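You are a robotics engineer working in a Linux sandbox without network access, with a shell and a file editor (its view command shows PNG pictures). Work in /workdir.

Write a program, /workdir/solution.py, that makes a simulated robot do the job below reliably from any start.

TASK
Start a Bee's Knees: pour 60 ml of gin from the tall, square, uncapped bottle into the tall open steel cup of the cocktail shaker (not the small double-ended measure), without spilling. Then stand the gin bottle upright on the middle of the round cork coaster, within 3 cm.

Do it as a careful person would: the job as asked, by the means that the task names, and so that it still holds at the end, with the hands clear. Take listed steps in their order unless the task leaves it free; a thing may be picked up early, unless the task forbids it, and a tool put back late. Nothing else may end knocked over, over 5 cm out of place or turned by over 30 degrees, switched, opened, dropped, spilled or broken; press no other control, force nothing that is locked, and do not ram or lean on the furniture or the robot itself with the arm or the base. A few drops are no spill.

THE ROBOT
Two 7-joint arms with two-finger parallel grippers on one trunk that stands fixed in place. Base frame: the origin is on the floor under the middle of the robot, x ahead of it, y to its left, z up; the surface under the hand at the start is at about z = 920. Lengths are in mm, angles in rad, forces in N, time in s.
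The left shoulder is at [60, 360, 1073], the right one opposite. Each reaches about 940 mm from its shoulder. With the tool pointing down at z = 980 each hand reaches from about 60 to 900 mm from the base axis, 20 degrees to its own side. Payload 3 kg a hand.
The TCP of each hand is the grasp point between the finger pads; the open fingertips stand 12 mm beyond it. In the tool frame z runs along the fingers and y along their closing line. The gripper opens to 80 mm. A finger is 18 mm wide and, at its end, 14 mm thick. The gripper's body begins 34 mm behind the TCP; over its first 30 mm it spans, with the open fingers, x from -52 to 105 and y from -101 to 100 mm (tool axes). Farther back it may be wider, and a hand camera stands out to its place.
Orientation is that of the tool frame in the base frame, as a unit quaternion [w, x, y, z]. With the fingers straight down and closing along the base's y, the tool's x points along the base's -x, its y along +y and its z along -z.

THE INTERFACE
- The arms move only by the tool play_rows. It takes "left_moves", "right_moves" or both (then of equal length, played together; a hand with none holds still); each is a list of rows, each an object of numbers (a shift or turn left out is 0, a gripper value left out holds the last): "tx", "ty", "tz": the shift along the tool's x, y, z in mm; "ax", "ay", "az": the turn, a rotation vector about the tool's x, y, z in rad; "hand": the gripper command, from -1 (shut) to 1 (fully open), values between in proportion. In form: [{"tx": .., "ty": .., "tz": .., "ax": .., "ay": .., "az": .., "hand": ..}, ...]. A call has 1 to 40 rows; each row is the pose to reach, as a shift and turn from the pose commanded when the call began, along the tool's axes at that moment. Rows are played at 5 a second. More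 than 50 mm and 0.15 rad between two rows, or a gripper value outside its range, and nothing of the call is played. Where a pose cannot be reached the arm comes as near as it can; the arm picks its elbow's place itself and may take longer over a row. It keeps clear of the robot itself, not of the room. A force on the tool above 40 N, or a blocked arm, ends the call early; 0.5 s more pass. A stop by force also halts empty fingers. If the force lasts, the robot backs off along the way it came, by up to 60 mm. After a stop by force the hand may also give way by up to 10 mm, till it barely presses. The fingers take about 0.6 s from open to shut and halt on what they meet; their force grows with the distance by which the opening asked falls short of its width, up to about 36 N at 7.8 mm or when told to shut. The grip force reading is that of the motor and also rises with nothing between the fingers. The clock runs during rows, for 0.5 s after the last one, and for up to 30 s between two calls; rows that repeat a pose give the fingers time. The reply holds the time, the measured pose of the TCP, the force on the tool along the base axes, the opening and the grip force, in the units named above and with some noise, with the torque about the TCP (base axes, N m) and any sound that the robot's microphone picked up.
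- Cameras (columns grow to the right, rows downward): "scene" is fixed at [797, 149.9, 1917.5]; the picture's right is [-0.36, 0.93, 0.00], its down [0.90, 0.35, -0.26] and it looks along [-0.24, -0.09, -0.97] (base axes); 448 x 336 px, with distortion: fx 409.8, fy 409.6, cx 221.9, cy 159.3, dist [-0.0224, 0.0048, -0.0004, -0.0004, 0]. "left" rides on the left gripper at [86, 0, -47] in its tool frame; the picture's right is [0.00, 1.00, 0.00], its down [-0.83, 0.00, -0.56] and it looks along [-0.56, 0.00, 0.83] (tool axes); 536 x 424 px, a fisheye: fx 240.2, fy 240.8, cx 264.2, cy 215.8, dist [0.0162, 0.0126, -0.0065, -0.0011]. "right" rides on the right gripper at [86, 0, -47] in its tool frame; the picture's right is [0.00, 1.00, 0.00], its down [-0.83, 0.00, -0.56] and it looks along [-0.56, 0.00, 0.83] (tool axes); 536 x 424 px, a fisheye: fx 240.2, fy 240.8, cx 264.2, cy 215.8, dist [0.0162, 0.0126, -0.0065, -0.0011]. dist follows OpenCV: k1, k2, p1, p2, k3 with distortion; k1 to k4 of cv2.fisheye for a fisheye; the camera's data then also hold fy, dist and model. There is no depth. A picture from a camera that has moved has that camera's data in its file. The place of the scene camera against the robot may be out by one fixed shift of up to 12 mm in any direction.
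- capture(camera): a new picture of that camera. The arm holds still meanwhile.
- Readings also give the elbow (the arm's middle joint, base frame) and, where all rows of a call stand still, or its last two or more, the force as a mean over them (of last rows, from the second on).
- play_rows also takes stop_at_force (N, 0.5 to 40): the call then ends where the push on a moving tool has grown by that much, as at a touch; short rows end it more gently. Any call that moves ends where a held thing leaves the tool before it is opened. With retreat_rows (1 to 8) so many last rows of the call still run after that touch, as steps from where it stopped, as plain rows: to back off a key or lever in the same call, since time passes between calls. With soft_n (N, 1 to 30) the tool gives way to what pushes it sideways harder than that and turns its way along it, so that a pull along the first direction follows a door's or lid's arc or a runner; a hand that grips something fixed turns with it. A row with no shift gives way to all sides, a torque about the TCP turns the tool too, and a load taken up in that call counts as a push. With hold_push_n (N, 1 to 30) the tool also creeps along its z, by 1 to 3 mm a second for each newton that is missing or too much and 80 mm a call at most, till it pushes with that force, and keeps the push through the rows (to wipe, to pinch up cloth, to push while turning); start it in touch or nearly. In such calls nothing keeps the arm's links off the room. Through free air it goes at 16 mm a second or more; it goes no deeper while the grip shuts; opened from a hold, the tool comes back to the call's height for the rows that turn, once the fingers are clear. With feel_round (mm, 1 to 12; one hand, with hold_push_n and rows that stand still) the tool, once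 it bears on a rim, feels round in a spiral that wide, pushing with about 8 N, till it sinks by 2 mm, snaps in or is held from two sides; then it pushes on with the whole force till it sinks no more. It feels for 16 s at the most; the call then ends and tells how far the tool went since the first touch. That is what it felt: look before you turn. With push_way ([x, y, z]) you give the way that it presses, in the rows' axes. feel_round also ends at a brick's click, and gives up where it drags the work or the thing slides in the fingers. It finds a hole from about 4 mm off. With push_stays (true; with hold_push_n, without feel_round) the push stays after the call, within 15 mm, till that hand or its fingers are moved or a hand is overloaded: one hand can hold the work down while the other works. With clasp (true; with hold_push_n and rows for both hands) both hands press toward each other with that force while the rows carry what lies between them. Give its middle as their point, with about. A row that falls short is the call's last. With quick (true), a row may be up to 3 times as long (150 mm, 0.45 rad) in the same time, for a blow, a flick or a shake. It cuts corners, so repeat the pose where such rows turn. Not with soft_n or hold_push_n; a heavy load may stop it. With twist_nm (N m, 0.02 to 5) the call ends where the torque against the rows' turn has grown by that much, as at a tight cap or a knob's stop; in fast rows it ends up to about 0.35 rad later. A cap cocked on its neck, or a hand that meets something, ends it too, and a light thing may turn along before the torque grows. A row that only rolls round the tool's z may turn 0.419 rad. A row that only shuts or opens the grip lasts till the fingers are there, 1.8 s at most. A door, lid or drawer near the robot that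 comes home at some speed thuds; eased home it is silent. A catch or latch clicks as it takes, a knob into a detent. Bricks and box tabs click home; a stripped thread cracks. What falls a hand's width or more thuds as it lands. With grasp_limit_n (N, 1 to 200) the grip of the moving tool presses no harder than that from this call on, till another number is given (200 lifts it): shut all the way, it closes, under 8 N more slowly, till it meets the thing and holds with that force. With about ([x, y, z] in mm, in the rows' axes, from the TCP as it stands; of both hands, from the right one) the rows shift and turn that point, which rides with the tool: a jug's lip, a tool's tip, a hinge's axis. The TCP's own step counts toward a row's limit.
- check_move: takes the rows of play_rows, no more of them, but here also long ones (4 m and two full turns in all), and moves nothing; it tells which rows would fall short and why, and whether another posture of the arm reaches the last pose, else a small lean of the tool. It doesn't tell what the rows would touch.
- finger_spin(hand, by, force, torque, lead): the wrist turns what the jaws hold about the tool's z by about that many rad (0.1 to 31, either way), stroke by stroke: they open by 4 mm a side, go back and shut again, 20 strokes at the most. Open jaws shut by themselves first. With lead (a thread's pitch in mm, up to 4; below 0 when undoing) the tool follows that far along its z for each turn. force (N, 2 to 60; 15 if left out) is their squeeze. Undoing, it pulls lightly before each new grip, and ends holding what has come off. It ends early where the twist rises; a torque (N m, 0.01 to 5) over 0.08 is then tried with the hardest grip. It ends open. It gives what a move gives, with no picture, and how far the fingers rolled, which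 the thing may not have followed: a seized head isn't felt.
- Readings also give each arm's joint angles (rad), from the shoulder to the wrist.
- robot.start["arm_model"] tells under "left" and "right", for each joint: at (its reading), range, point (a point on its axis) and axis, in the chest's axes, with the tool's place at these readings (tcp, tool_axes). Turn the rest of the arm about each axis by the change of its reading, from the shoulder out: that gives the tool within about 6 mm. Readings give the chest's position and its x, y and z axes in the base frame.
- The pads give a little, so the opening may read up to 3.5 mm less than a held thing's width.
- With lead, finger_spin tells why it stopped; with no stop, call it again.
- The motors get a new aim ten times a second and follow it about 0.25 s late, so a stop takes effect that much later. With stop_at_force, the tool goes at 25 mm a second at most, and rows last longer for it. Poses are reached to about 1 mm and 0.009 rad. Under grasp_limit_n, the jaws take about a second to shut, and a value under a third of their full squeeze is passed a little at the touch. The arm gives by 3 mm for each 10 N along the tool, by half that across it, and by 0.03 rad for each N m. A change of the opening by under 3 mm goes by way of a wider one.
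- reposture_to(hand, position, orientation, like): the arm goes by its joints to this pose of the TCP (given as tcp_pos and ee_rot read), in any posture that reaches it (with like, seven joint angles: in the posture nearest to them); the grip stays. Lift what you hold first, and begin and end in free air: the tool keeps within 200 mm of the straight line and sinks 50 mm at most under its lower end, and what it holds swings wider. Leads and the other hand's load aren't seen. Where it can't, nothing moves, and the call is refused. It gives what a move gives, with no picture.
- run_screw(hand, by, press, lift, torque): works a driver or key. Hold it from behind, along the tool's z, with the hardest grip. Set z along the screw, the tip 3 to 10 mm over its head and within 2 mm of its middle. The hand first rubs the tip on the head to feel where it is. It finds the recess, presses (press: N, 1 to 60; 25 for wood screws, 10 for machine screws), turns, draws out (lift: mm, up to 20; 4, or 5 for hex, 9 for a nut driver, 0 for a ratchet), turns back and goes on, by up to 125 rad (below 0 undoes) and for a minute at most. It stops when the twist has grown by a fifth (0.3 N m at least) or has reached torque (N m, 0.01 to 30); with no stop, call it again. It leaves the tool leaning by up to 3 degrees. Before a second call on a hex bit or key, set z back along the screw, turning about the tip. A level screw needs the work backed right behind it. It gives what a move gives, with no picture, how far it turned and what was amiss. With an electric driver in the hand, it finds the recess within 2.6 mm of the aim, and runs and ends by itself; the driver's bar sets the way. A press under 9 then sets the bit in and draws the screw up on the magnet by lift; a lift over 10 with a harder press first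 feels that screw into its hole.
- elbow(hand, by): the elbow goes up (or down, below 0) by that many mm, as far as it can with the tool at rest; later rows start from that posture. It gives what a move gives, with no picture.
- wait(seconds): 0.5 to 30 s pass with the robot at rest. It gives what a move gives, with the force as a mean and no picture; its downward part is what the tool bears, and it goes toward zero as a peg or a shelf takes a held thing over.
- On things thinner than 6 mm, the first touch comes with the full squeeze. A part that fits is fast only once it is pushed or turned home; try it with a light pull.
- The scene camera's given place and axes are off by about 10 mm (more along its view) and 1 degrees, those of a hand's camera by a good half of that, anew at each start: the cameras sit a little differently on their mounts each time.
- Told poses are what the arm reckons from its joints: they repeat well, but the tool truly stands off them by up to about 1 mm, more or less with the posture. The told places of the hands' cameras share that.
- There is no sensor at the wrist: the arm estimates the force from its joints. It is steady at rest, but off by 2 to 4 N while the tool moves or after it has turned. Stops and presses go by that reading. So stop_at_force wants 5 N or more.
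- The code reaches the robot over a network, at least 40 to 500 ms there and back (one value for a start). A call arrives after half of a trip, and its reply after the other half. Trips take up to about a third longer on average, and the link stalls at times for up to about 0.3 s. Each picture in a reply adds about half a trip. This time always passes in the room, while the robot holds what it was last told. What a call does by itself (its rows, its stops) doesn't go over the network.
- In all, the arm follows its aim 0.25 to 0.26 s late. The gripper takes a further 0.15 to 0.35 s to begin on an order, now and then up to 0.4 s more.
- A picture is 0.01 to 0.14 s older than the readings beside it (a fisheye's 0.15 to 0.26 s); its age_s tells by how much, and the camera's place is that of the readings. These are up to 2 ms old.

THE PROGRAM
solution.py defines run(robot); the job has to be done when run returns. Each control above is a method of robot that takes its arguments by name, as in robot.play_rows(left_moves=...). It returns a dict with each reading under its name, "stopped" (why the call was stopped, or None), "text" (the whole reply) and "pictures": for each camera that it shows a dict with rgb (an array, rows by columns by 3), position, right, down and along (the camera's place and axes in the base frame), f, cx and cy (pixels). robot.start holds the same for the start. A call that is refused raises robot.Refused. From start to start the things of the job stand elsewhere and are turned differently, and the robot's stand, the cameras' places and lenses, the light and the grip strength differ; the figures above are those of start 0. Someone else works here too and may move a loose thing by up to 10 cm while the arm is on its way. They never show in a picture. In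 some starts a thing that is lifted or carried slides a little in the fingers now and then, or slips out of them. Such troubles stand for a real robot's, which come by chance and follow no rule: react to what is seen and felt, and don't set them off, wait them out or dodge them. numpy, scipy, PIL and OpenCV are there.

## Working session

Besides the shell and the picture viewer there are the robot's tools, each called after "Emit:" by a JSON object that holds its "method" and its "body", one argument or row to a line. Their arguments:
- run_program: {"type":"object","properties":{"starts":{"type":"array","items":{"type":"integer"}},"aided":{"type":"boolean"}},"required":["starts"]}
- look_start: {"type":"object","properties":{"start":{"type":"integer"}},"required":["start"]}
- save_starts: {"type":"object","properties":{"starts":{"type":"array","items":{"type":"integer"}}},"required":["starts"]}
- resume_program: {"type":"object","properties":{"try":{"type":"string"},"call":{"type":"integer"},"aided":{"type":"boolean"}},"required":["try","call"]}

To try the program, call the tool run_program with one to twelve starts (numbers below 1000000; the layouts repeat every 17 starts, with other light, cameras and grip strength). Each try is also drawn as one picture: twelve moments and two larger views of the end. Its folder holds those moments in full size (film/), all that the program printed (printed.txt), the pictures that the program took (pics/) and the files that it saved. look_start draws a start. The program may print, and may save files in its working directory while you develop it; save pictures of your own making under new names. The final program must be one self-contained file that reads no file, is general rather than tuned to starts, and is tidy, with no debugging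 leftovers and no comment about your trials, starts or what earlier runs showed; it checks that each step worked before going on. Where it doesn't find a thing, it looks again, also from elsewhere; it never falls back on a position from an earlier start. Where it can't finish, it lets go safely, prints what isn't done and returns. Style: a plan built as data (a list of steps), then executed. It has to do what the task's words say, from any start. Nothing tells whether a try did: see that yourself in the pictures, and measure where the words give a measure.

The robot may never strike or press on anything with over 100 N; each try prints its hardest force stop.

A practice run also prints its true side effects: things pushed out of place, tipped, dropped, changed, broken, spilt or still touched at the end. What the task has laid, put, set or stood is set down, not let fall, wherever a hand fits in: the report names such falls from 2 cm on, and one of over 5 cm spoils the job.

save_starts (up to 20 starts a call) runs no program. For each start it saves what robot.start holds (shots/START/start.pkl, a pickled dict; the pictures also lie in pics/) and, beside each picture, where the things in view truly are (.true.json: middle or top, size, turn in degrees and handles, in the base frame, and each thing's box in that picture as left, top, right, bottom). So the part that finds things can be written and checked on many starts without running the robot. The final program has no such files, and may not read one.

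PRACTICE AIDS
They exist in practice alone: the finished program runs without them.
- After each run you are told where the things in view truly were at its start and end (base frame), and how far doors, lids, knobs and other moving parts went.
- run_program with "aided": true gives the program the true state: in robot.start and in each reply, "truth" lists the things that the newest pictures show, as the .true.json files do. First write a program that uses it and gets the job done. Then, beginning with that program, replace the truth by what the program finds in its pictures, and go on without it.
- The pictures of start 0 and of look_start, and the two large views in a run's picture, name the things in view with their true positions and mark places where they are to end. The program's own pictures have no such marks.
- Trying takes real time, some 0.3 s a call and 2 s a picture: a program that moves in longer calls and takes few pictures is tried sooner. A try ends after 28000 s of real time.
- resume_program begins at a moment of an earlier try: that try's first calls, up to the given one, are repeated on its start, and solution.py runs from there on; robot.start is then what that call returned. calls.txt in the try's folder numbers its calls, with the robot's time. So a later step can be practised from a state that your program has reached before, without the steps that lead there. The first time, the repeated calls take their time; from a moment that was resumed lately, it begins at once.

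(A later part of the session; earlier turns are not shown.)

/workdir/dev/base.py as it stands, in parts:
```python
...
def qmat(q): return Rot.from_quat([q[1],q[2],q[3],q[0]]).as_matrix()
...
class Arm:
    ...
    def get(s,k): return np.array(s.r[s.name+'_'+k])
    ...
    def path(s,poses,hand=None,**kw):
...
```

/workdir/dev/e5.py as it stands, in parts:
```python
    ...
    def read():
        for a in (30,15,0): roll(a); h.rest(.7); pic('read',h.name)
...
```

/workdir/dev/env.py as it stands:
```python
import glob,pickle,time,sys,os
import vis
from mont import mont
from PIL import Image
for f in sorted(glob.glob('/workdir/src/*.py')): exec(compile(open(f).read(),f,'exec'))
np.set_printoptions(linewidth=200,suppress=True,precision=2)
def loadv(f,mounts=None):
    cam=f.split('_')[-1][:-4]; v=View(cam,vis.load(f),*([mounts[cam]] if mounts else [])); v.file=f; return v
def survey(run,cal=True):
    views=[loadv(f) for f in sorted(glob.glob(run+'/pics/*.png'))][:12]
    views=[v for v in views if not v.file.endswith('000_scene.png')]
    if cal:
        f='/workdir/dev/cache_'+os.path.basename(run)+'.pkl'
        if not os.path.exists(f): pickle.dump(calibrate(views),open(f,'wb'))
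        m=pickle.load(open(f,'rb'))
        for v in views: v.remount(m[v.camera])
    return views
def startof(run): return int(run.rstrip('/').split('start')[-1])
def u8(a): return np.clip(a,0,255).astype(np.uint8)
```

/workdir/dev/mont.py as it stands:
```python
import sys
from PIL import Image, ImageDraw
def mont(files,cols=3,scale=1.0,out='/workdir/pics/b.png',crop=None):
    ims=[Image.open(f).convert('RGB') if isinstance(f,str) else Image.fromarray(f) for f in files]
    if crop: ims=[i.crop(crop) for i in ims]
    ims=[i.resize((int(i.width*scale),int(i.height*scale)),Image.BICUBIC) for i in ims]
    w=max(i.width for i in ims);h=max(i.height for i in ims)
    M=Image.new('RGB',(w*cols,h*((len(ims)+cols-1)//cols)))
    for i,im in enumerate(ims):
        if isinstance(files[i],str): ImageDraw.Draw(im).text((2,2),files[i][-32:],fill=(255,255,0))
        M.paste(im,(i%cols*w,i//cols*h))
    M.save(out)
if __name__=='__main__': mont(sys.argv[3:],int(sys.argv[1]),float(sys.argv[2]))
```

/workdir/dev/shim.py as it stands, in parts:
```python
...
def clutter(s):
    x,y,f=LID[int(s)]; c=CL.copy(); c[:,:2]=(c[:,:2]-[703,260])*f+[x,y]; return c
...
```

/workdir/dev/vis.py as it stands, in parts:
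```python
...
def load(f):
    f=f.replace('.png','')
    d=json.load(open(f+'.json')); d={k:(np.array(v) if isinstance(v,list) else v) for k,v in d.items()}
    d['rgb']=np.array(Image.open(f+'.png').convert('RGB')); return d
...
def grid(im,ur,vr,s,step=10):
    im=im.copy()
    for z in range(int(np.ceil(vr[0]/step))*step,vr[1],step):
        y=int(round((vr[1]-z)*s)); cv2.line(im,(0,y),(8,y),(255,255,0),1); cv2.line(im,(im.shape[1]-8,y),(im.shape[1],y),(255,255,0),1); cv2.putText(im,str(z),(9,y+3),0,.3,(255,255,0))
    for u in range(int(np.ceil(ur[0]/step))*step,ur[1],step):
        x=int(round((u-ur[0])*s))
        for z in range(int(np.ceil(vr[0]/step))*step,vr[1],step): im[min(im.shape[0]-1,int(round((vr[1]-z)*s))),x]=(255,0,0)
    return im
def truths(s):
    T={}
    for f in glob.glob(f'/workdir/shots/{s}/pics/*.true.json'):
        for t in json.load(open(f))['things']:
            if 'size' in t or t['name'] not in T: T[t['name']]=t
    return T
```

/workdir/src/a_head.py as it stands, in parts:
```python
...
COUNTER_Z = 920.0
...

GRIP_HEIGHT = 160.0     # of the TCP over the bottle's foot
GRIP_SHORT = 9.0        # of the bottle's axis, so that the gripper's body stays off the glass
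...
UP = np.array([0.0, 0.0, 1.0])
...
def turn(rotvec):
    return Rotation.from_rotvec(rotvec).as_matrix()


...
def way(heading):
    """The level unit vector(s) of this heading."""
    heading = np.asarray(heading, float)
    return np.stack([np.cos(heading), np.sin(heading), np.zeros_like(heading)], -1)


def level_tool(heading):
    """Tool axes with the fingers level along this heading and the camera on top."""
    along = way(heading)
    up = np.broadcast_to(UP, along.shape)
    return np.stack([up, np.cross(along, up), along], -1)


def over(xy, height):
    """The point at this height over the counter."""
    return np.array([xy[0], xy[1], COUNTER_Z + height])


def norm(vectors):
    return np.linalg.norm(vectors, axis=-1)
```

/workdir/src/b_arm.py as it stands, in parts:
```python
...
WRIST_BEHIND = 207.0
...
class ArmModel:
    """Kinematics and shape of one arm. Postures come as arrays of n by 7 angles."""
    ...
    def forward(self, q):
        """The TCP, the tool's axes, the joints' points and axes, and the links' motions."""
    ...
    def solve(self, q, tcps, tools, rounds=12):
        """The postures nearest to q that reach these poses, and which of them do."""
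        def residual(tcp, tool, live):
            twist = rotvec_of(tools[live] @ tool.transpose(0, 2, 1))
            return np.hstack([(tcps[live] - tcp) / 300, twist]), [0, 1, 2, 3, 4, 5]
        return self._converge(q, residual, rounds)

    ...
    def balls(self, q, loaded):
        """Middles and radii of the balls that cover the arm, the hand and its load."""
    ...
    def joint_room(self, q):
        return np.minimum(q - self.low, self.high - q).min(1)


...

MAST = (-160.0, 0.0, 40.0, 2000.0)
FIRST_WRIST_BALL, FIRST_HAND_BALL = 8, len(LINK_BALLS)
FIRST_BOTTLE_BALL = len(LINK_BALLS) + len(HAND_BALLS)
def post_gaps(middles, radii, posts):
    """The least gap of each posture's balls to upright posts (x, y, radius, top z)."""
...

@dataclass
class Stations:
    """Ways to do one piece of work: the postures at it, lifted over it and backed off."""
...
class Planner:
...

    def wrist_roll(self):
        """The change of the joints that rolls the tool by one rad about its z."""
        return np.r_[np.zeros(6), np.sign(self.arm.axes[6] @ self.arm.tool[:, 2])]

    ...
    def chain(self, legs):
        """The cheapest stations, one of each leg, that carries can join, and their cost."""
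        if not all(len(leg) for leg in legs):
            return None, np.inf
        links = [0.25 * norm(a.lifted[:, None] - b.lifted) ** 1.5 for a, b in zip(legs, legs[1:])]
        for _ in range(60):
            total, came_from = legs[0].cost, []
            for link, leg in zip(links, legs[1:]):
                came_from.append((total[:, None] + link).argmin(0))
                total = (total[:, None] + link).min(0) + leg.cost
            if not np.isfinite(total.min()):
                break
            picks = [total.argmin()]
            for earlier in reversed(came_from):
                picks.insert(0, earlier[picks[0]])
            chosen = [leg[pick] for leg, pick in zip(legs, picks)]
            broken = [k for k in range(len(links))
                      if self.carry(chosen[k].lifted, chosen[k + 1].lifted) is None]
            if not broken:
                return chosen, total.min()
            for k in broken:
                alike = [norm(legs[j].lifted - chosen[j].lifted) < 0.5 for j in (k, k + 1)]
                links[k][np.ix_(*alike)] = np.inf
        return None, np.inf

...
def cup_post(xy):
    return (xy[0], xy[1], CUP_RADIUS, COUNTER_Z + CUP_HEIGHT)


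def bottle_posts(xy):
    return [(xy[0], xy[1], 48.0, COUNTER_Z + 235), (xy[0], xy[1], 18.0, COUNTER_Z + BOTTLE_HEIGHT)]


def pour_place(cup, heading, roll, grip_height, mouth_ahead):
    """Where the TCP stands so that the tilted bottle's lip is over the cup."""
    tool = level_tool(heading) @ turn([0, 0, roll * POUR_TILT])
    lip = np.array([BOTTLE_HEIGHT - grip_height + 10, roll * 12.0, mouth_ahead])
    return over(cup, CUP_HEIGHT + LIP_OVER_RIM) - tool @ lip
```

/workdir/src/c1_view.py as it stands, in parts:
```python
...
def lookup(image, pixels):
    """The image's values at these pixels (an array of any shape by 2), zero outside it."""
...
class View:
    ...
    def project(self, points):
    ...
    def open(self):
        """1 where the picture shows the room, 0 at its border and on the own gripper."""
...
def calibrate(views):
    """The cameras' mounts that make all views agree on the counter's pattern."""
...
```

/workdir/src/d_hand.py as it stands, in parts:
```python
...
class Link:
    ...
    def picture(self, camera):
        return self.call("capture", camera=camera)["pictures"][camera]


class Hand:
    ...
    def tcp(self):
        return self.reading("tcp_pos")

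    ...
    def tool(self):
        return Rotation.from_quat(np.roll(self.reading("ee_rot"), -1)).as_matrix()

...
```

```bash
cd /workdir/dev && cat > lg.py <<'E'
import pickle,sys,numpy as np
from base import qmat
np.set_printoptions(linewidth=200,suppress=True,precision=1)
f=sys.argv[1]; h=sys.argv[2]; a=int(sys.argv[3]); b=int(sys.argv[4]) if len(sys.argv)>4 else 9999
log=pickle.load(open('../runs/'+f+'/log.pkl','rb')); R={}
for i,(n,kw,r) in enumerate(log):
    R.update(r)
    if not a<=i<=b or n=='capture': continue
    t=[t for t in r.get('truth') or [] if t['name']=='gin bottle']
    M=qmat(R[h+'_ee_rot']); v=(np.array(t[0]['centre'])-R[h+'_tcp_pos'])@M if t else ''
    print(f"{i} {n[:4]} {R['time']} z{R[h+'_tcp_pos'][2]-920:.0f} in{v} tilt {t[0].get('tilt') if t else ''}/{np.degrees(np.arccos(min(1,M[2,0]))):.1f} F{np.round(R[h+'_force'])} w{R[h+'_width']} g{R[h+'_grip_force']} {(r['stopped'] or '')[:30]}",[(k,r[k]) for k in r if 'sound' in k or 'hear' in k or 'micro' in k] or '')
E
for s in 36 37 45; do python lg.py 009_start$s right 50; done; echo; python lg.py 009_start40 right 52; echo;  python lg.py 009_start41 right 52
```

```text
51 play 86.7 z160 in[-8.4 -0.8  9.9] tilt 0/0.0 F[-7.  0.  1.] w74.8 g30.3  
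52 wait 88.2 z160 in[-8.4 -0.8  9.9] tilt 0/0.0 F[-6.  0.  0.] w74.8 g29.5  
54 play 91.3 z184 in[-25.1  -0.7   8.4] tilt 0/0.1 F[ -4.   1. -15.] w74.8 g29.4  
55 wait 92.7 z184 in[-24.2  -0.8   8.4] tilt 0/0.1 F[ -4.   2. -15.] w74.8 g29.4  
50 play 64.7 z160 in[-8.1 -0.   9.5] tilt 0/0.0 F[ 1.  5. -1.] w74.9 g22.0  
51 wait 65.8 z160 in[-8.1 -0.   9.5] tilt 0/0.0 F[ 1.  5. -0.] w74.9 g22.2  
53 play 68.3 z186 in[-34.2   0.1   8.4] tilt 0/0.2 F[-1.  5. -5.] w74.7 g22.2  
54 wait 69.3 z186 in[-34.2   0.1   8.5] tilt 0/0.1 F[-1.  5. -5.] w74.7 g21.7  
51 play 78.7 z159 in[-7.4  0.2  8.8] tilt 0/0.0 F[ 1. -7.  4.] w74.6 g44.8  
52 wait 80.0 z159 in[-7.4  0.2  8.8] tilt 0/0.0 F[ 1. -7.  3.] w74.6 g44.9  
54 play 83.1 z184 in[-24.4   0.5   7. ] tilt 0/0.4 F[  1.  -8. -13.] w74.6 g44.5  
55 wait 84.4 z184 in[-24.4   0.5   6.9] tilt 0/0.3 F[  1.  -7. -13.] w74.6 g45.1  

52 play 89.2 z160 in[-7.6 -0.2  9. ] tilt 0/0.2 F[ 2. -2.  0.] w74.9 g24.1  
53 wait 90.6 z160 in[-7.6 -0.2  9. ] tilt 0/0.2 F[ 2. -2.  0.] w74.9 g23.7  
55 play 93.4 z184 in[-7.1 -0.3  9.4] tilt 0/0.0 F[  2.  -3. -11.] w74.9 g24.2  
56 wait 94.9 z184 in[-7.  -0.3  9.4] tilt 0/0.0 F[  2.  -3. -10.] w74.9 g24.1  
58 play 99.6 z340 in[-15.3   0.    8.8] tilt 1/0.0 F[  1.  -4. -14.] w74.6 g24.2  
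60 repo 103.4 z340 in[-15.1   0.    8.9] tilt 1/0.0 F[  3.  -0. -11.] w74.6 g23.8  
61 repo 104.8 z340 in[-16.1  -0.3   9.6] tilt 1/0.3 F[  3.  -3. -10.] w74.6 g23.8  
62 wait 106.2 z340 in[-15.3   0.2   9.6] tilt 1/0.1 F[  3.  -3. -10.] w74.6 g23.8  
66 play 110.9 z174 in[-22.6  -0.1   8.8] tilt 1/0.6 F[ 2. -3.  2.] w74.6 g23.8  
67 repo 112.0 z174 in[-22.5  -0.    9.2] tilt 0/0.6 F[ 3. -3.  4.] w74.6 g23.7  
68 repo 114.3 z176 in[-22.5  -4.6   9. ] tilt 14/26.9 F[6. 6. 6.] w80.2 g24.3  
69 wait 115.9 z176 in[-22.4  -4.7   9. ] tilt 14/26.9 F[6. 6. 6.] w80.2 g23.9  
71 repo 118.5 z173 in[-18.8  -0.3   8.6] tilt 13/14.9 F[2. 0. 6.] w75.1 g23.7  
72 wait 120.1 z173 in[-18.8  -0.3   8.5] tilt 13/14.9 F[2. 0. 6.] w75.1 g23.4  
74 repo 123.0 z174 in[-19.2   2.1   8.1] tilt 9/2.3 F[-0. -9.  8.] w77.3 g23.7  
75 wait 124.6 z174 in[-19.2   2.1   8.1] tilt 9/2.2 F[-0. -9.  8.] w77.3 g23.9  
80 repo 130.1 z169 in[-18.9  -2.7   9. ] tilt 68/75.3 F[  3.  -2. -12.] w77.5 g24.2  
81 play 133.1 z170 in[-25.2  -4.1   8.6] tilt 61/71.1 F[  2.  -3. -12.] w79.2 g24.5  
82 repo 135.1 z174 in[-29.6  -1.7   8.1] tilt 28/31.8 F[ 3. -2.  1.] w75.6 g19.6  
83 wait 136.7 z174 in[-30.   -1.2   8.7] tilt 28/31.7 F[ 6. -1.  3.] w75.6 g19.5  
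85 repo 139.4 z175 in[-29.4   4.8   8. ] tilt 27/17.2 F[ 1. -6.  7.] w78.7 g24.0  
86 wait 141.0 z175 in[-29.4   4.8   8. ] tilt 27/17.2 F[ 1. -6.  7.] w78.7 g24.3  
88 repo 143.1 z182 in[-30.2   6.5   8.5] tilt 19/6.3 F[ -3. -17.  22.] w80.4 g24.1  

52 play 73.9 z160 in[-8.3 -0.9  9.5] tilt 0/0.0 F[-1. -6. -6.] w74.8 g33.1  
53 wait 75.1 z160 in[-8.3 -0.9  9.5] tilt 0/0.0 F[-1. -6. -6.] w74.8 g33.1  
55 play 77.1 z185 in[-7.7 -0.7  8.7] tilt 1/0.2 F[ -0.  -4. -20.] w74.8 g32.9  
56 wait 78.2 z184 in[-8.5 -0.7  8.8] tilt 1/0.2 F[  0.  -4. -21.] w74.8 g32.9  
58 play 82.3 z340 in[-14.4  -1.    9.2] tilt 1/0.2 F[ -0.  -5. -22.] w74.7 g32.8  
60 repo 84.3 z340 in[-19.5  -0.3   9.6] tilt 1/0.0 F[  1.  -5. -19.] w74.7 g32.9  
61 wait 85.4 z340 in[-19.7  -0.4   9.1] tilt 1/0.0 F[  1.  -5. -19.] w74.7 g33.1  
65 play 88.5 z172 in[-20.5  -0.9   8.8] tilt 1/0.3 F[ -1.  -2. -11.] w74.6 g32.4  
66 repo 89.4 z172 in[-20.5  -0.6   9.9] tilt 1/0.3 F[-1. -2. -9.] w74.7 g32.9  
67 repo 91.5 z171 in[-21.1  -2.8   9.6] tilt 23/28.9 F[  2.  -0. -13.] w76.8 g33.7  
68 wait 92.8 z171 in[-21.1  -2.8   9.7] tilt 23/28.9 F[  2.  -1. -13.] w76.8 g32.3  
70 repo 94.8 z175 in[-23.4   0.1   8.7] tilt 21/17.4 F[ -6. -10.  -2.] w75.6 g32.4  
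71 wait 96.1 z175 in[-23.4   0.1   8.7] tilt 20/17.3 F[ -6. -10.  -2.] w75.6 g32.6  
73 repo 98.0 z177 in[-23.1   4.2   8.5] tilt 16/3.9 F[ -5. -14.   3.] w80.2 g33.4  
74 wait 99.3 z177 in[-23.1   4.3   8.6] tilt 16/3.8 F[ -5. -14.   3.] w80.2 g33.2  
79 play 102.4 z329 in[-33.8  -0.2   9. ] tilt 3/3.5 F[  0.  -4. -20.] w74.5 g33.3  
```

View /workdir/runs/009_start46/film.png

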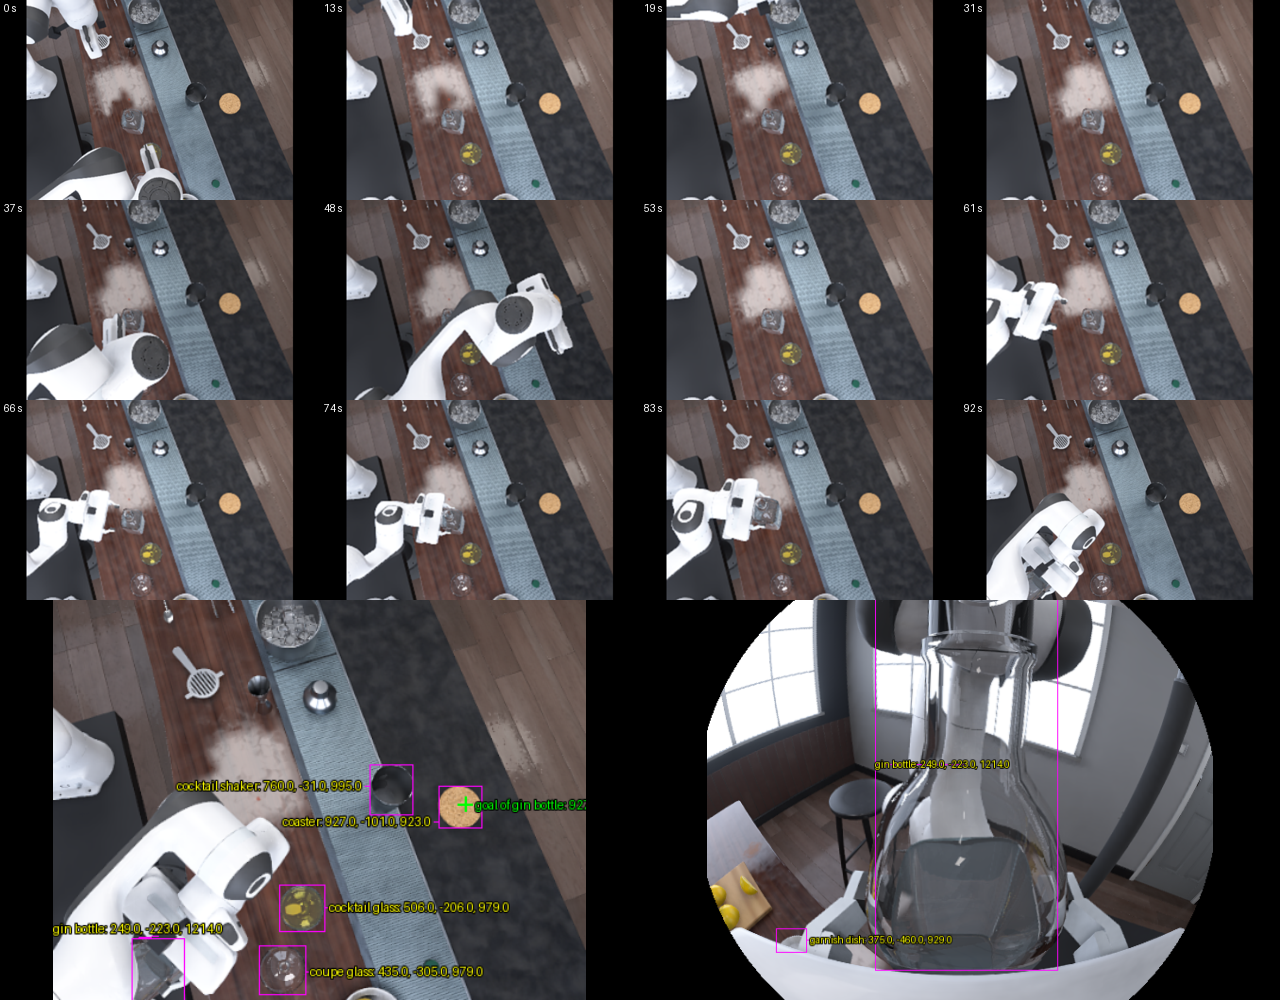

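```bash
cd /workdir/dev && cat > sl.py <<'E'
import pickle,sys,numpy as np,cv2
from base import qmat
from mont import mont
ims=[]
for f in sys.argv[1:]:
    log=pickle.load(open(f+'/log.pkl','rb')); R={}; D=[]
    for i,(n,kw,r) in enumerate(log):
        R.update(r); t=[t for t in r.get('truth') or [] if t['name']=='gin bottle']
        for h in ('left','right'):
            if R[h+'_grip_force']>5 and t and n!='capture':
                M=qmat(R[h+'_ee_rot']); v=(np.array(t[0]['centre'])-R[h+'_tcp_pos'])@M
                D.append((R['time'],v[0],np.degrees(np.arccos(min(1,M[2,0]))),R[h+'_tcp_pos'][2]-920,R[h+'_grip_force']))
    D=np.array(D); im=np.full((150,760,3),255,np.uint8); x=(D[:,0]-D[0,0])*5.5
    for y,c in ((-D[:,1]*4,(255,0,0)),(148-D[:,2],(0,0,255)),(148-(D[:,3]-160)/2,(0,150,0))): cv2.polylines(im,[np.c_[x,y].astype(np.int32)],False,c)
    im[::40]=200; cv2.putText(im,f[-12:]+' g%.0f'%D[2,4],(500,15),0,.5,(0,0,0)); ims.append(im)
mont(ims,2)
E
python sl.py ../runs/006_start{5,11,14} ../runs/008_start35 ../runs/009_start{38,39,40,41,43,46}; grep -n "" ../runs/009_start44/calls.txt | tail -3 | cut -c1-400
```

```text
37:37 51.0 s wait
38:38 51.0 s capture
39:39 51.1 s capture
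```

View /workdir/pics/b.png

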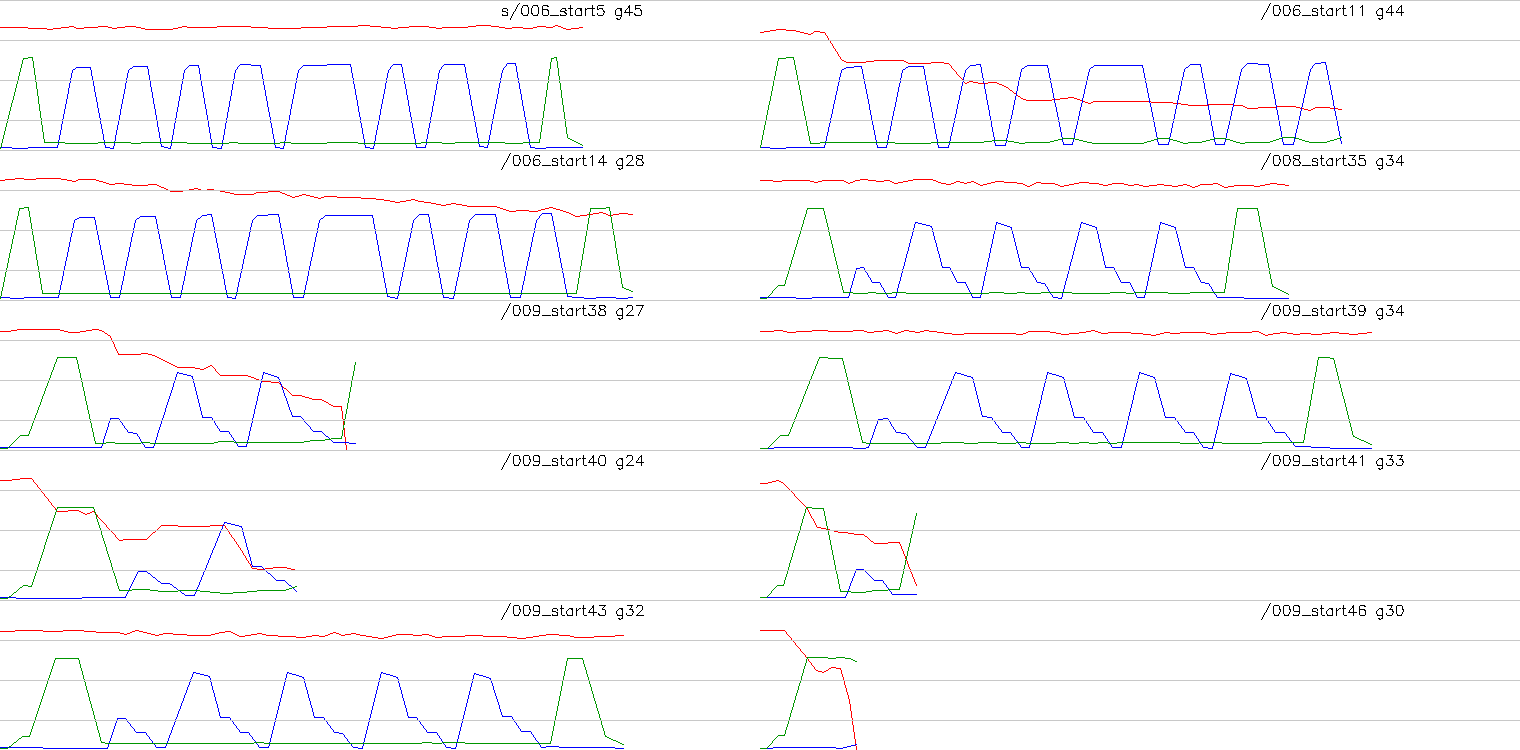

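```bash
cd /workdir && python - <<'E'
s=open('src/a_head.py').read()
a=s.index("GRIP_HEIGHT = 160"); b=s.index("UP = np")
s=s[:a]+'''GRIP_HEIGHT = 140.0     # of the TCP over the bottle's foot
GRIP_SHORT = 9.0        # of the bottle's axis, so that the gripper's body stays off the glass
STAND_OFF = 65.0        # how far the hand backs away from its grip to be clear
HOVER_LIFT = 230.0      # how far it then rises to be clear of the bottle's top
CARRY_LIFT = 200.0      # of the bottle's foot over the counter
NECK_HEIGHT = 271.0     # where the bottle is taken to be turned or shifted
NECK_DIP = np.radians(25.0)
LIP_OVER_RIM = 38.0
POUR_TILT = np.radians(85.0)

'''+s[b:]
open('src/a_head.py','w').write(s)
s=open('src/b_arm.py').read()
a=s.index("@dataclass\nclass Stations"); b=s.index("    def wrist_roll")
s=s[:a]+'''def ball_gaps(middles, radii, other_middles, other_radii):
    gaps = norm(middles[:, :, None] - other_middles[:, None]) - other_radii
    return (gaps.min(2) - radii).min(1)


@dataclass
class Stations:
    """Ways to do one piece of work, each with the postures that belong to it."""
    heading: np.ndarray
    roll: np.ndarray        # the sense in which the wrist turns to pour
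    at: np.ndarray
    lifted: np.ndarray      # with the bottle, over the place
    back: np.ndarray        # without it, backed off
    hover: np.ndarray       # over that
    cost: np.ndarray

    def __getitem__(self, index):
        return Stations(**{name: value[index] for name, value in vars(self).items()})

    def __len__(self):
        return len(self.cost)


class Planner:
    """Plans one arm's postures among the things on the counter and the resting arm."""

    def __init__(self, arm, other, other_q, clutter, cup):
        self.arm, self.clutter, self.cup = arm, list(clutter), cup
        self.other = other.balls(np.array([other_q]), False)
        self.body = [MAST, (*other.shoulder[:2], 120.0, other.shoulder[2] + 70)]
        self.column = (*arm.shoulder[:2], 105.0, arm.shoulder[2] + 60)
        self.random = np.random.default_rng(0)

    def gap(self, q, loaded, posts=(), arm_posts=(), pouring=False):
        """Free room round each posture; arm_posts count for the links alone."""
        middles, radii = self.arm.balls(q, loaded)

        def part(start, stop):
            return middles[:, start:stop], radii[start:stop]

        things = np.minimum.reduce([
            post_gaps(middles, radii, self.clutter + list(posts)),
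            post_gaps(*part(0, FIRST_HAND_BALL if pouring else None), cup_post(self.cup)),
            post_gaps(*part(0, FIRST_HAND_BALL), arm_posts),
            (middles[..., 2] - radii)[:, :FIRST_BOTTLE_BALL].min(1) - COUNTER_Z - 20])
        robot = np.minimum.reduce([
            post_gaps(middles, radii, self.body),
            post_gaps(*part(FIRST_WRIST_BALL, None), self.column),
            ball_gaps(*part(FIRST_WRIST_BALL, FIRST_HAND_BALL), *part(0, 2)),
            ball_gaps(*part(FIRST_HAND_BALL, None), *part(0, FIRST_WRIST_BALL)) - 25,
            ball_gaps(middles, radii, self.other[0][:, ::2], self.other[1][::2]) - 40])
        return np.minimum(things, 2 * robot + 10)

    def _postures(self, tcps, tools, tries):
        """Distinct postures that reach these poses, with the index of the pose of each."""
        index = np.repeat(np.arange(len(tcps)), tries)
        wrists = norm(tcps - WRIST_BEHIND * tools[:, :, 2] - self.arm.shoulder)
        index = index[wrists[index] < 810]
        seeds = self.random.uniform(self.arm.low, self.arm.high, (len(index), 7))
        q, good = self.arm.solve(seeds, tcps[index], tools[index], 45)
        q, index = q[good], index[good]
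        _, first = np.unique(np.column_stack([index, np.round(q / 0.15)]), axis=0,
                             return_index=True)
        return q[first], index[first]

    def _cost(self, q, **gap_arguments):
        """How tight each posture is: 0 with room to spare, infinite with too little."""
        gap, room = self.gap(q, **gap_arguments), self.arm.joint_room(q)
        cost = 8 * np.clip(1 - gap / 45, 0, None) ** 2 + 6 * np.clip(1 - room / 0.3, 0, None) ** 2
        return np.where((gap > 6) & (room > 0.06), cost, np.inf)

    def _slide(self, q, shifts, spin=0.0, **gap_arguments):
        """Follows shifts of the tool and a spin about the vertical: last postures and cost."""
        tcps, tools, *_ = self.arm.forward(q)
        cost = self._cost(q, **gap_arguments)
        for count, shift in enumerate(shifts, 1):
            onward, good = self.arm.solve(q, tcps + shift,
                                          turn(UP * spin * count / len(shifts)) @ tools)
            good &= np.abs(onward - q).max(1) < 0.45
            q = onward
            cost = np.where(good, np.maximum(cost, self._cost(q, **gap_arguments)), np.inf)
        return q, cost

    def _lift(self, q, rise, **gap_arguments):
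        """Follows a lift, which curves toward the shoulder where the arm is stretched."""
        tcps, tools, *_ = self.arm.forward(q)
        inward = (self.arm.shoulder - tcps + WRIST_BEHIND * tools[:, :, 2]) * [1, 1, 0]
        reach = np.sqrt(660 ** 2 - (tcps[:, 2] + rise + 88 - self.arm.shoulder[2]) ** 2)
        inward *= np.clip(1 - reach / norm(inward), 0, None)[:, None]
        shifts = [share * rise * UP + share ** 2 * inward for share in (0.2, 0.4, 0.6, 0.8, 1)]
        return self._slide(q, shifts, **gap_arguments)

    def _withdraw(self, q, headings, xy, rise):
        """Follows the empty hand back from the bottle and up: both postures and the cost."""
        back, cost = self._slide(q, [-share * STAND_OFF * way(headings) for share in (0.5, 1)],
                                 loaded=False, arm_posts=bottle_posts(xy))
        hover, cost_up = self._lift(back, rise, loaded=False, arm_posts=bottle_posts(xy))
        aside = ((self.arm.forward(hover)[0] - over(xy, 0)) * way(headings)).sum(1)
        return back, hover, np.where(aside < 2 - STAND_OFF, np.maximum(cost, cost_up), np.inf)

    @staticmethod
    def _rank(**fields):
        stations = Stations(**fields)
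        return stations[np.argsort(stations.cost)[:min(400, np.isfinite(stations.cost).sum())]]

    def stands(self, xy, floor, headings=ALL_HEADINGS):
        """Ways to take up, or set down, the bottle with its foot at this place and height."""
        tcps = over(xy, floor + GRIP_HEIGHT) - GRIP_SHORT * way(headings)
        q, index = self._postures(tcps, level_tool(headings), min(150, 750 // len(headings)))
        headings = headings[index]
        lifted, cost = self._lift(q, CARRY_LIFT - floor, loaded=True)
        back, hover, cost_back = self._withdraw(q, headings, xy, HOVER_LIFT)
        return self._rank(heading=headings, roll=0 * headings, at=q, lifted=lifted, back=back,
                          hover=hover, cost=np.maximum(cost, cost_back))

    def pours(self, can_stand):
        """Ways to hold the bottle beside the cup so that a roll of the wrist pours into it."""
        headings = np.tile(ALL_HEADINGS, 2)
        rolls = np.repeat([-1.0, 1.0], len(ALL_HEADINGS))
        tcps = np.array([pour_place(self.cup, heading, roll, GRIP_HEIGHT, GRIP_SHORT)
                         for heading, roll in zip(headings, rolls)])
        q, index = self._postures(tcps, level_tool(headings), 24)
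        lifted, cost = self._lift(q, COUNTER_Z + GRIP_HEIGHT + CARRY_LIFT - tcps[0, 2],
                                  loaded=True)
        for tilt in np.radians([25, 45, 65, 89]):
            rolled = q + np.outer(rolls[index] * tilt, self.wrist_roll())
            cost = np.maximum(cost, self._cost(rolled, loaded=True, pouring=True))
        cost += np.array([0 if can_stand(tcp[:2]) else 8 for tcp in tcps])[index]
        return self._rank(heading=headings[index], roll=rolls[index], at=q, lifted=lifted,
                          back=q, hover=lifted, cost=cost)

    def shunts(self, xy, floor, goal, spin):
        """Ways to take the bottle by its neck and, just off the counter, shift and spin it."""
        tcps = np.tile(over(xy, floor + NECK_HEIGHT), (len(ALL_HEADINGS), 1))
        q, index = self._postures(tcps, level_tool(ALL_HEADINGS) @ turn([0, -NECK_DIP, 0]), 10)
        headings = ALL_HEADINGS[index]
        rise = GRIP_HEIGHT + HOVER_LIFT - NECK_HEIGHT
        back, hover, cost_in = self._withdraw(q, headings, xy, rise)
        shifts = np.outer(np.arange(1, 7) / 6, over(goal, 0) - over(xy, 0))
        end, cost = self._slide(q, shifts, spin, loaded=False)
        *_, cost_out = self._withdraw(end, headings + spin, goal, rise)
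        return self._rank(heading=headings, roll=0 * headings, at=q, lifted=end, back=back,
                          hover=hover, cost=np.maximum.reduce([cost_in, cost, cost_out]))

'''+s[b:]
s=s.replace("MAST = (","ALL_HEADINGS = np.radians(np.arange(-180, 180, 12))\nMAST = (")
s=s.replace("links = [0.25 * norm(a.lifted[:, None] - b.lifted) ** 1.5 for","links = [0.25 * norm(a.lifted[:, None] - b.lifted) ** 2 for")
s=s.replace("BOTTLE_HEIGHT - grip_height + 10","BOTTLE_HEIGHT - grip_height + 6")
open('src/b_arm.py','w').write(s)
E
cat > dev/t4.py <<'E'
from env import *
exec(open('shim.py').read())
S=pickle.load(open('../shots/0/start.pkl','rb'))
M=[ArmModel(S['arm_model'][n],np.array(S['chest position'])) for n in ('left','right')]
PARK=np.array([-0.43,-0.23,-0.21,1.17,0.24,2.18,-1.46])
for s in range(17):
    T=vis.truths(s); b=T['gin bottle']; cup=T['cocktail shaker']['centre']; co=T['coaster']['centre']; cl=clutter(b['centre'][0]); out=[]; t=time.time()
    for a,o in (M,M[::-1]):
        P=Planner(a,o,PARK,cl,cup)
        L=[P.stands(b['centre'],0,np.radians(b['yaw'])+np.arange(4)*np.pi/2),P.pours(lambda p:True),P.stands(co,6)]
        ch,cost=P.chain(L)
        A=P.stands(b['centre'],0); ch2,c2=P.chain([A]+L[1:]); sh=None
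        if ch2:
            sh=P.shunts(b['centre'],0,b['centre'],(ch2[0].heading-np.radians(b['yaw'])+np.pi/4)%(np.pi/2)-np.pi/4).cost[:1].round(1)
        out.append(f"{[len(l) for l in L]} {cost:.1f} {[round(float(c.cost),1) for c in ch] if ch else ''} any {c2:.1f} {sh}")
    print(s,' | '.join(out),round(time.time()-t,1))
E
cd dev && python t4.py
```

```text
0 [0, 104, 3] inf  any inf None | [0, 52, 27] inf  any 1.5 [1.3] 1.8
1 [37, 65, 60] 0.5 [0.0, 0.0, 0.0] any 0.4 [0.] | [0, 114, 31] inf  any 1.5 [0.] 3.6
2 [0, 61, 0] inf  any inf None | [0, 40, 50] inf  any 6.0 [0.] 1.8
3 [69, 78, 61] 2.8 [2.4, 0.0, 0.0] any 0.5 [0.] | [42, 190, 44] 2.5 [2.3, 0.0, 0.0] any 0.3 [0.] 2.6
4 [28, 34, 72] 4.3 [0.0, 2.2, 0.0] any 1.0 [0.] | [0, 79, 33] inf  any 0.7 [0.] 2.7
5 [0, 98, 26] inf  any 5.0 [0.] | [17, 72, 39] 0.2 [0.0, 0.0, 0.0] any 0.2 [0.] 2.3
6 [36, 38, 0] inf  any inf None | [0, 29, 57] inf  any 0.5 [0.] 2.1
7 [29, 57, 10] 4.1 [0.0, 0.0, 3.3] any 4.1 [0.] | [56, 39, 44] 0.4 [0.0, 0.0, 0.0] any 0.4 [0.] 2.3
8 [0, 72, 78] inf  any 3.1 [] | [0, 106, 70] inf  any inf None 1.5
9 [0, 72, 0] inf  any inf None | [21, 53, 25] 0.2 [0.0, 0.0, 0.0] any 0.2 [0.] 1.4
10 [19, 2, 18] inf  any 2.2 [0.] | [28, 0, 22] inf  any inf None 1.9
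11 [21, 68, 8] 3.7 [0.0, 0.0, 3.3] any 1.9 [0.] | [24, 49, 42] 0.2 [0.0, 0.0, 0.0] any 0.2 [0.] 2.2
12 [53, 60, 0] inf  any inf None | [22, 48, 9] inf  any inf None 2.6
13 [15, 127, 56] 1.6 [1.1, 0.0, 0.0] any 1.1 [0.] | [22, 106, 42] 1.4 [1.1, 0.0, 0.1] any 1.3 [0.] 2.8
14 [32, 86, 87] 0.7 [0.0, 0.0, 0.0] any 0.9 [0.] | [41, 168, 33] 4.8 [3.7, 0.0, 0.9] any 3.0 [0.] 2.9
15 [19, 66, 68] 1.4 [1.2, 0.0, 0.0] any 0.4 [0.] | [0, 93, 49] inf  any 0.2 [0.] 1.8
16 [22, 43, 19] inf  any 1.2 [0.] | [52, 34, 32] 6.8 [3.9, 0.0, 2.4] any 2.6 [0.] 2.7/workdir/src/b_arm.py:214: RuntimeWarning: invalid value encountered in sqrt
  reach = np.sqrt(660 ** 2 - (tcps[:, 2] + rise + 88 - self.arm.shoulder[2]) ** 2)
```

```bash
cd /workdir/dev && cat >> env.py <<'E'
from base import qmat
class Run:
    def __init__(s,name):
        s.dir=name if '/' in name else '/workdir/runs/'+name; s.name=os.path.basename(s.dir); s.log=pickle.load(open(s.dir+'/log.pkl','rb')); s.pics=[]; R={}; T={}
        files=sorted(f for f in glob.glob(s.dir+'/pics/*.png') if '/000_' not in f); k=0
        for i,(n,kw,r) in enumerate(s.log):
            R={**R,**r}; T={**T,**{t['name']:t for t in r.get('truth') or []}}
            if n=='capture':
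                assert files[k].endswith(kw['camera']+'.png')
                s.pics.append(dict(i=i,file=files[k],tag=kw.get('tag'),cam=kw['camera'],R=R,T=T)); k+=1
        f='/workdir/dev/cache_'+s.name+'.pkl'; s.mounts=None
        if not os.path.exists(f): pickle.dump(calibrate(s.views('survey')[:9]),open(f,'wb'))
        s.mounts=pickle.load(open(f,'rb'))
        h=[p['cam'] for p in s.pics if p['tag'] in('in','shut')]; s.hand=h[0] if h else None
    def views(s,tag,cam=None):
        out=[]
        for p in s.pics:
            if p['tag'] in tag.split() and cam in (None,p['cam']):
                v=loadv(p['file'],s.mounts); v.T=p['T']; v.R=p['R']; v.i=p['i']; v.tag=p['tag']; out.append(v)
                if v.camera!='scene': v.tcp=np.array(v.R[v.camera+'_tcp_pos']); v.tool=qmat(v.R[v.camera+'_ee_rot'])
        return out
def runs(*pats): return [Run(d) for p in pats for d in sorted(glob.glob('/workdir/runs/'+p+'*'))]
def draw(v,pts,scale=1,col=(255,0,0),im=None,gain=1.):
    if im is None: im=cv2.resize(u8(v.rgb*gain),None,fx=scale,fy=scale,interpolation=cv2.INTER_CUBIC)
    for p in ((v.project(np.reshape(pts,(-1,3)))+.5)*scale-.5).round().astype(int):
        if 0<=p[0]<im.shape[1] and 0<=p[1]<im.shape[0]: im[p[1],p[0]]=col
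    return im
E
rm cache_005*; cat > t9.py <<'E'
from env import *
t=time.time(); RR=runs('008','009'); print(time.time()-t)
for r in RR: print(r.name,*[np.r_[np.degrees(m[:3]),m[3:]].round(1) for m in r.mounts.values()])
ims=[]
for r in RR:
    if not r.hand: continue
    v=r.views('back',r.hand)[0]; c=v.T['gin bottle']['centre']
    U,H=np.meshgrid(np.arange(-55,55,.33),np.arange(310,0,-.33))
    P=over(c,0)+U[...,None]*v.tool[:,1]+H[...,None]*UP
    im=u8(lookup(v.rgb,v.project(P))*1.4)
    for h in range(10,310,10): im[int((310-h)/.33),:6 if h%50 else 14]=(255,255,0)
    im[::8,[int(17/.33),int(55/.33),int(93/.33)]]=(255,0,0)
    ims.append(im)
mont(ims[:6],6)
E
python t9.py
```

```text
39.910799503326416
008_start35 [-0.9 -0.  -0.1 -5.2  0.8 -0.3] [ -0.9  -0.   -0.1   2.7  -6.5 -14. ] [ -0.5  -0.4  -0.5  -7.4  -6.2 -11.5]
009_start34 [ 0.3 -0.1 -0.1 -7.2  3.8 -1.4] [-0.5  0.2 -0.1  3.8  4.8 -6.8] [ 0.4 -1.3  0.2 -1.4  0.7 -9.7]
009_start36 [-0.2 -0.1  0.1  4.9 -5.7 -0.4] [0.3 0.2 0.2 2.4 3.3 4.3] [ 0.1 -0.6  0.3  4.6 -7.  -1.6]
009_start37 [-0.3  0.1  0.2 -0.9 -2.3  6.5] [-0.2  0.2 -0.3 -7.1  5.5 -0.3] [ 0.4  0.4  0.   3.7 -9.  -5.8]
009_start38 [-0.2  0.2  0.  -2.7 -2.6 -3.5] [-0.6  0.5 -0.4 -1.8  3.6 -3.5] [ 0.5 -0.1  0.9  0.8 -5.8  1.2]
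009_start39 [-0.4  0.5 -0.  -1.   2.8 -1.5] [ 0.1 -0.3 -0.1 -3.5  1.   3.5] [  0.4  -0.2  -0.6  17.4 -10.8   1.3]
009_start40 [ 0.1  0.1 -0.4  2.6 -1.  -1.8] [0.2 0.1 0.2 2.3 1.9 4. ] [ 0.7  1.  -0.7 -2.4  0.1 13.1]
009_start41 [-0.2 -0.1  0.2 -0.1 -7.8 -0. ] [ 0.1 -0.2  0.4  5.9  5.4 -4. ] [  0.2   0.6  -1.1 -14.3  -1.8 -15.2]
009_start42 [-0.6 -0.5 -0.   0.4  3.   6.8] [ -0.   -0.3   0.    7.4  -5.2 -10.2] [ 0.   0.7 -0.5  0.3 -4.9  2.9]
009_start43 [-0.3 -0.5  0.   3.5  0.6 -8.8] [-0.   0.4 -0.3  2.   3.6  4.8] [ -0.1   0.5  -0.7  -0.1   8.8 -15.4]
009_start44 [-0.2  0.5 -0.1 -0.3 -1.8  7. ] [ 0.3  0.1 -0.4  2.3 -5.2  0.6] [  0.2   0.5  -0.9  -1.1  -7.7 -26.3]
009_start45 [-0.3 -0.3  0.1  3.9  2.3 12.5] [ 1.   0.1 -0.   6.4  1.3  7.8] [ 0.  -0.3  0.4 12.8  5.5  3.5]
009_start46 [-0.3 -0.1 -0.   6.4 -3.7  6.7] [ 0.1  0.1 -0.9 -2.9  1.4 -5.2] [-0.   0.4 -0.8 -3.1  1.3 -8. ]
```

View /workdir/pics/b.png

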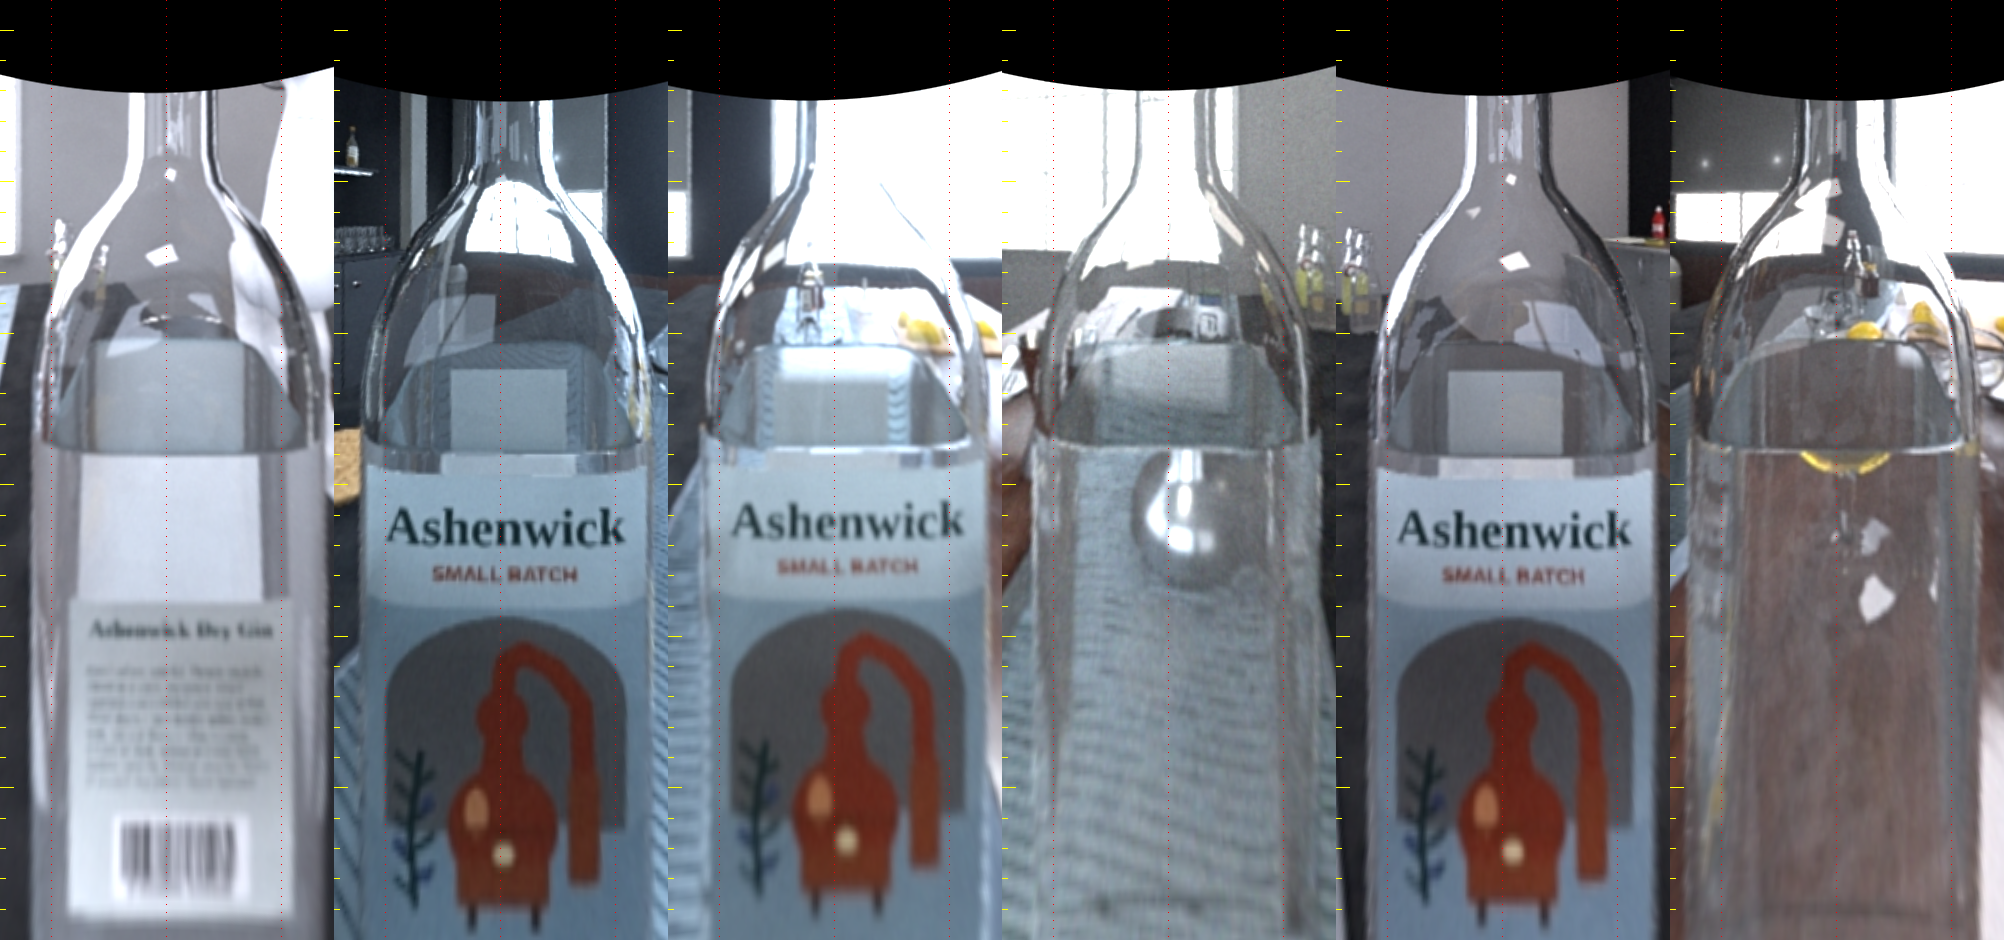

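```bash
cd /workdir/dev && cat > t10.py <<'E'
from env import *
RR=runs('008','009'); ims=[]
for r in RR[:4]:
  for cam in ('left','right'):
    V=r.views('survey',cam); acc=0
    for v in V:
        Y,Z=np.meshgrid(np.arange(-80,80,1/6),np.arange(20,-40,-1/6))
        P=v.tcp+np.stack([0*Y+9,Y,Z],-1)@v.tool.T
        acc=acc+lookup(v.rgb,v.project(P))/len(V)
    im=vis.grid(u8(acc*1.2),(-80,80),(-40,20),6)
    ims.append(im)
print((V[0].picture['position']-V[0].tcp)@V[0].tool, V[0].tool.T@V[0].told_axes*100)
mont(ims[:6],2)
E
python t10.py
```

```text
[ 85.95   0.05 -47.21] [[  0.07 -82.65 -56.3 ]
 [100.     0.07   0.01]
 [  0.02 -56.3   82.65]]
```

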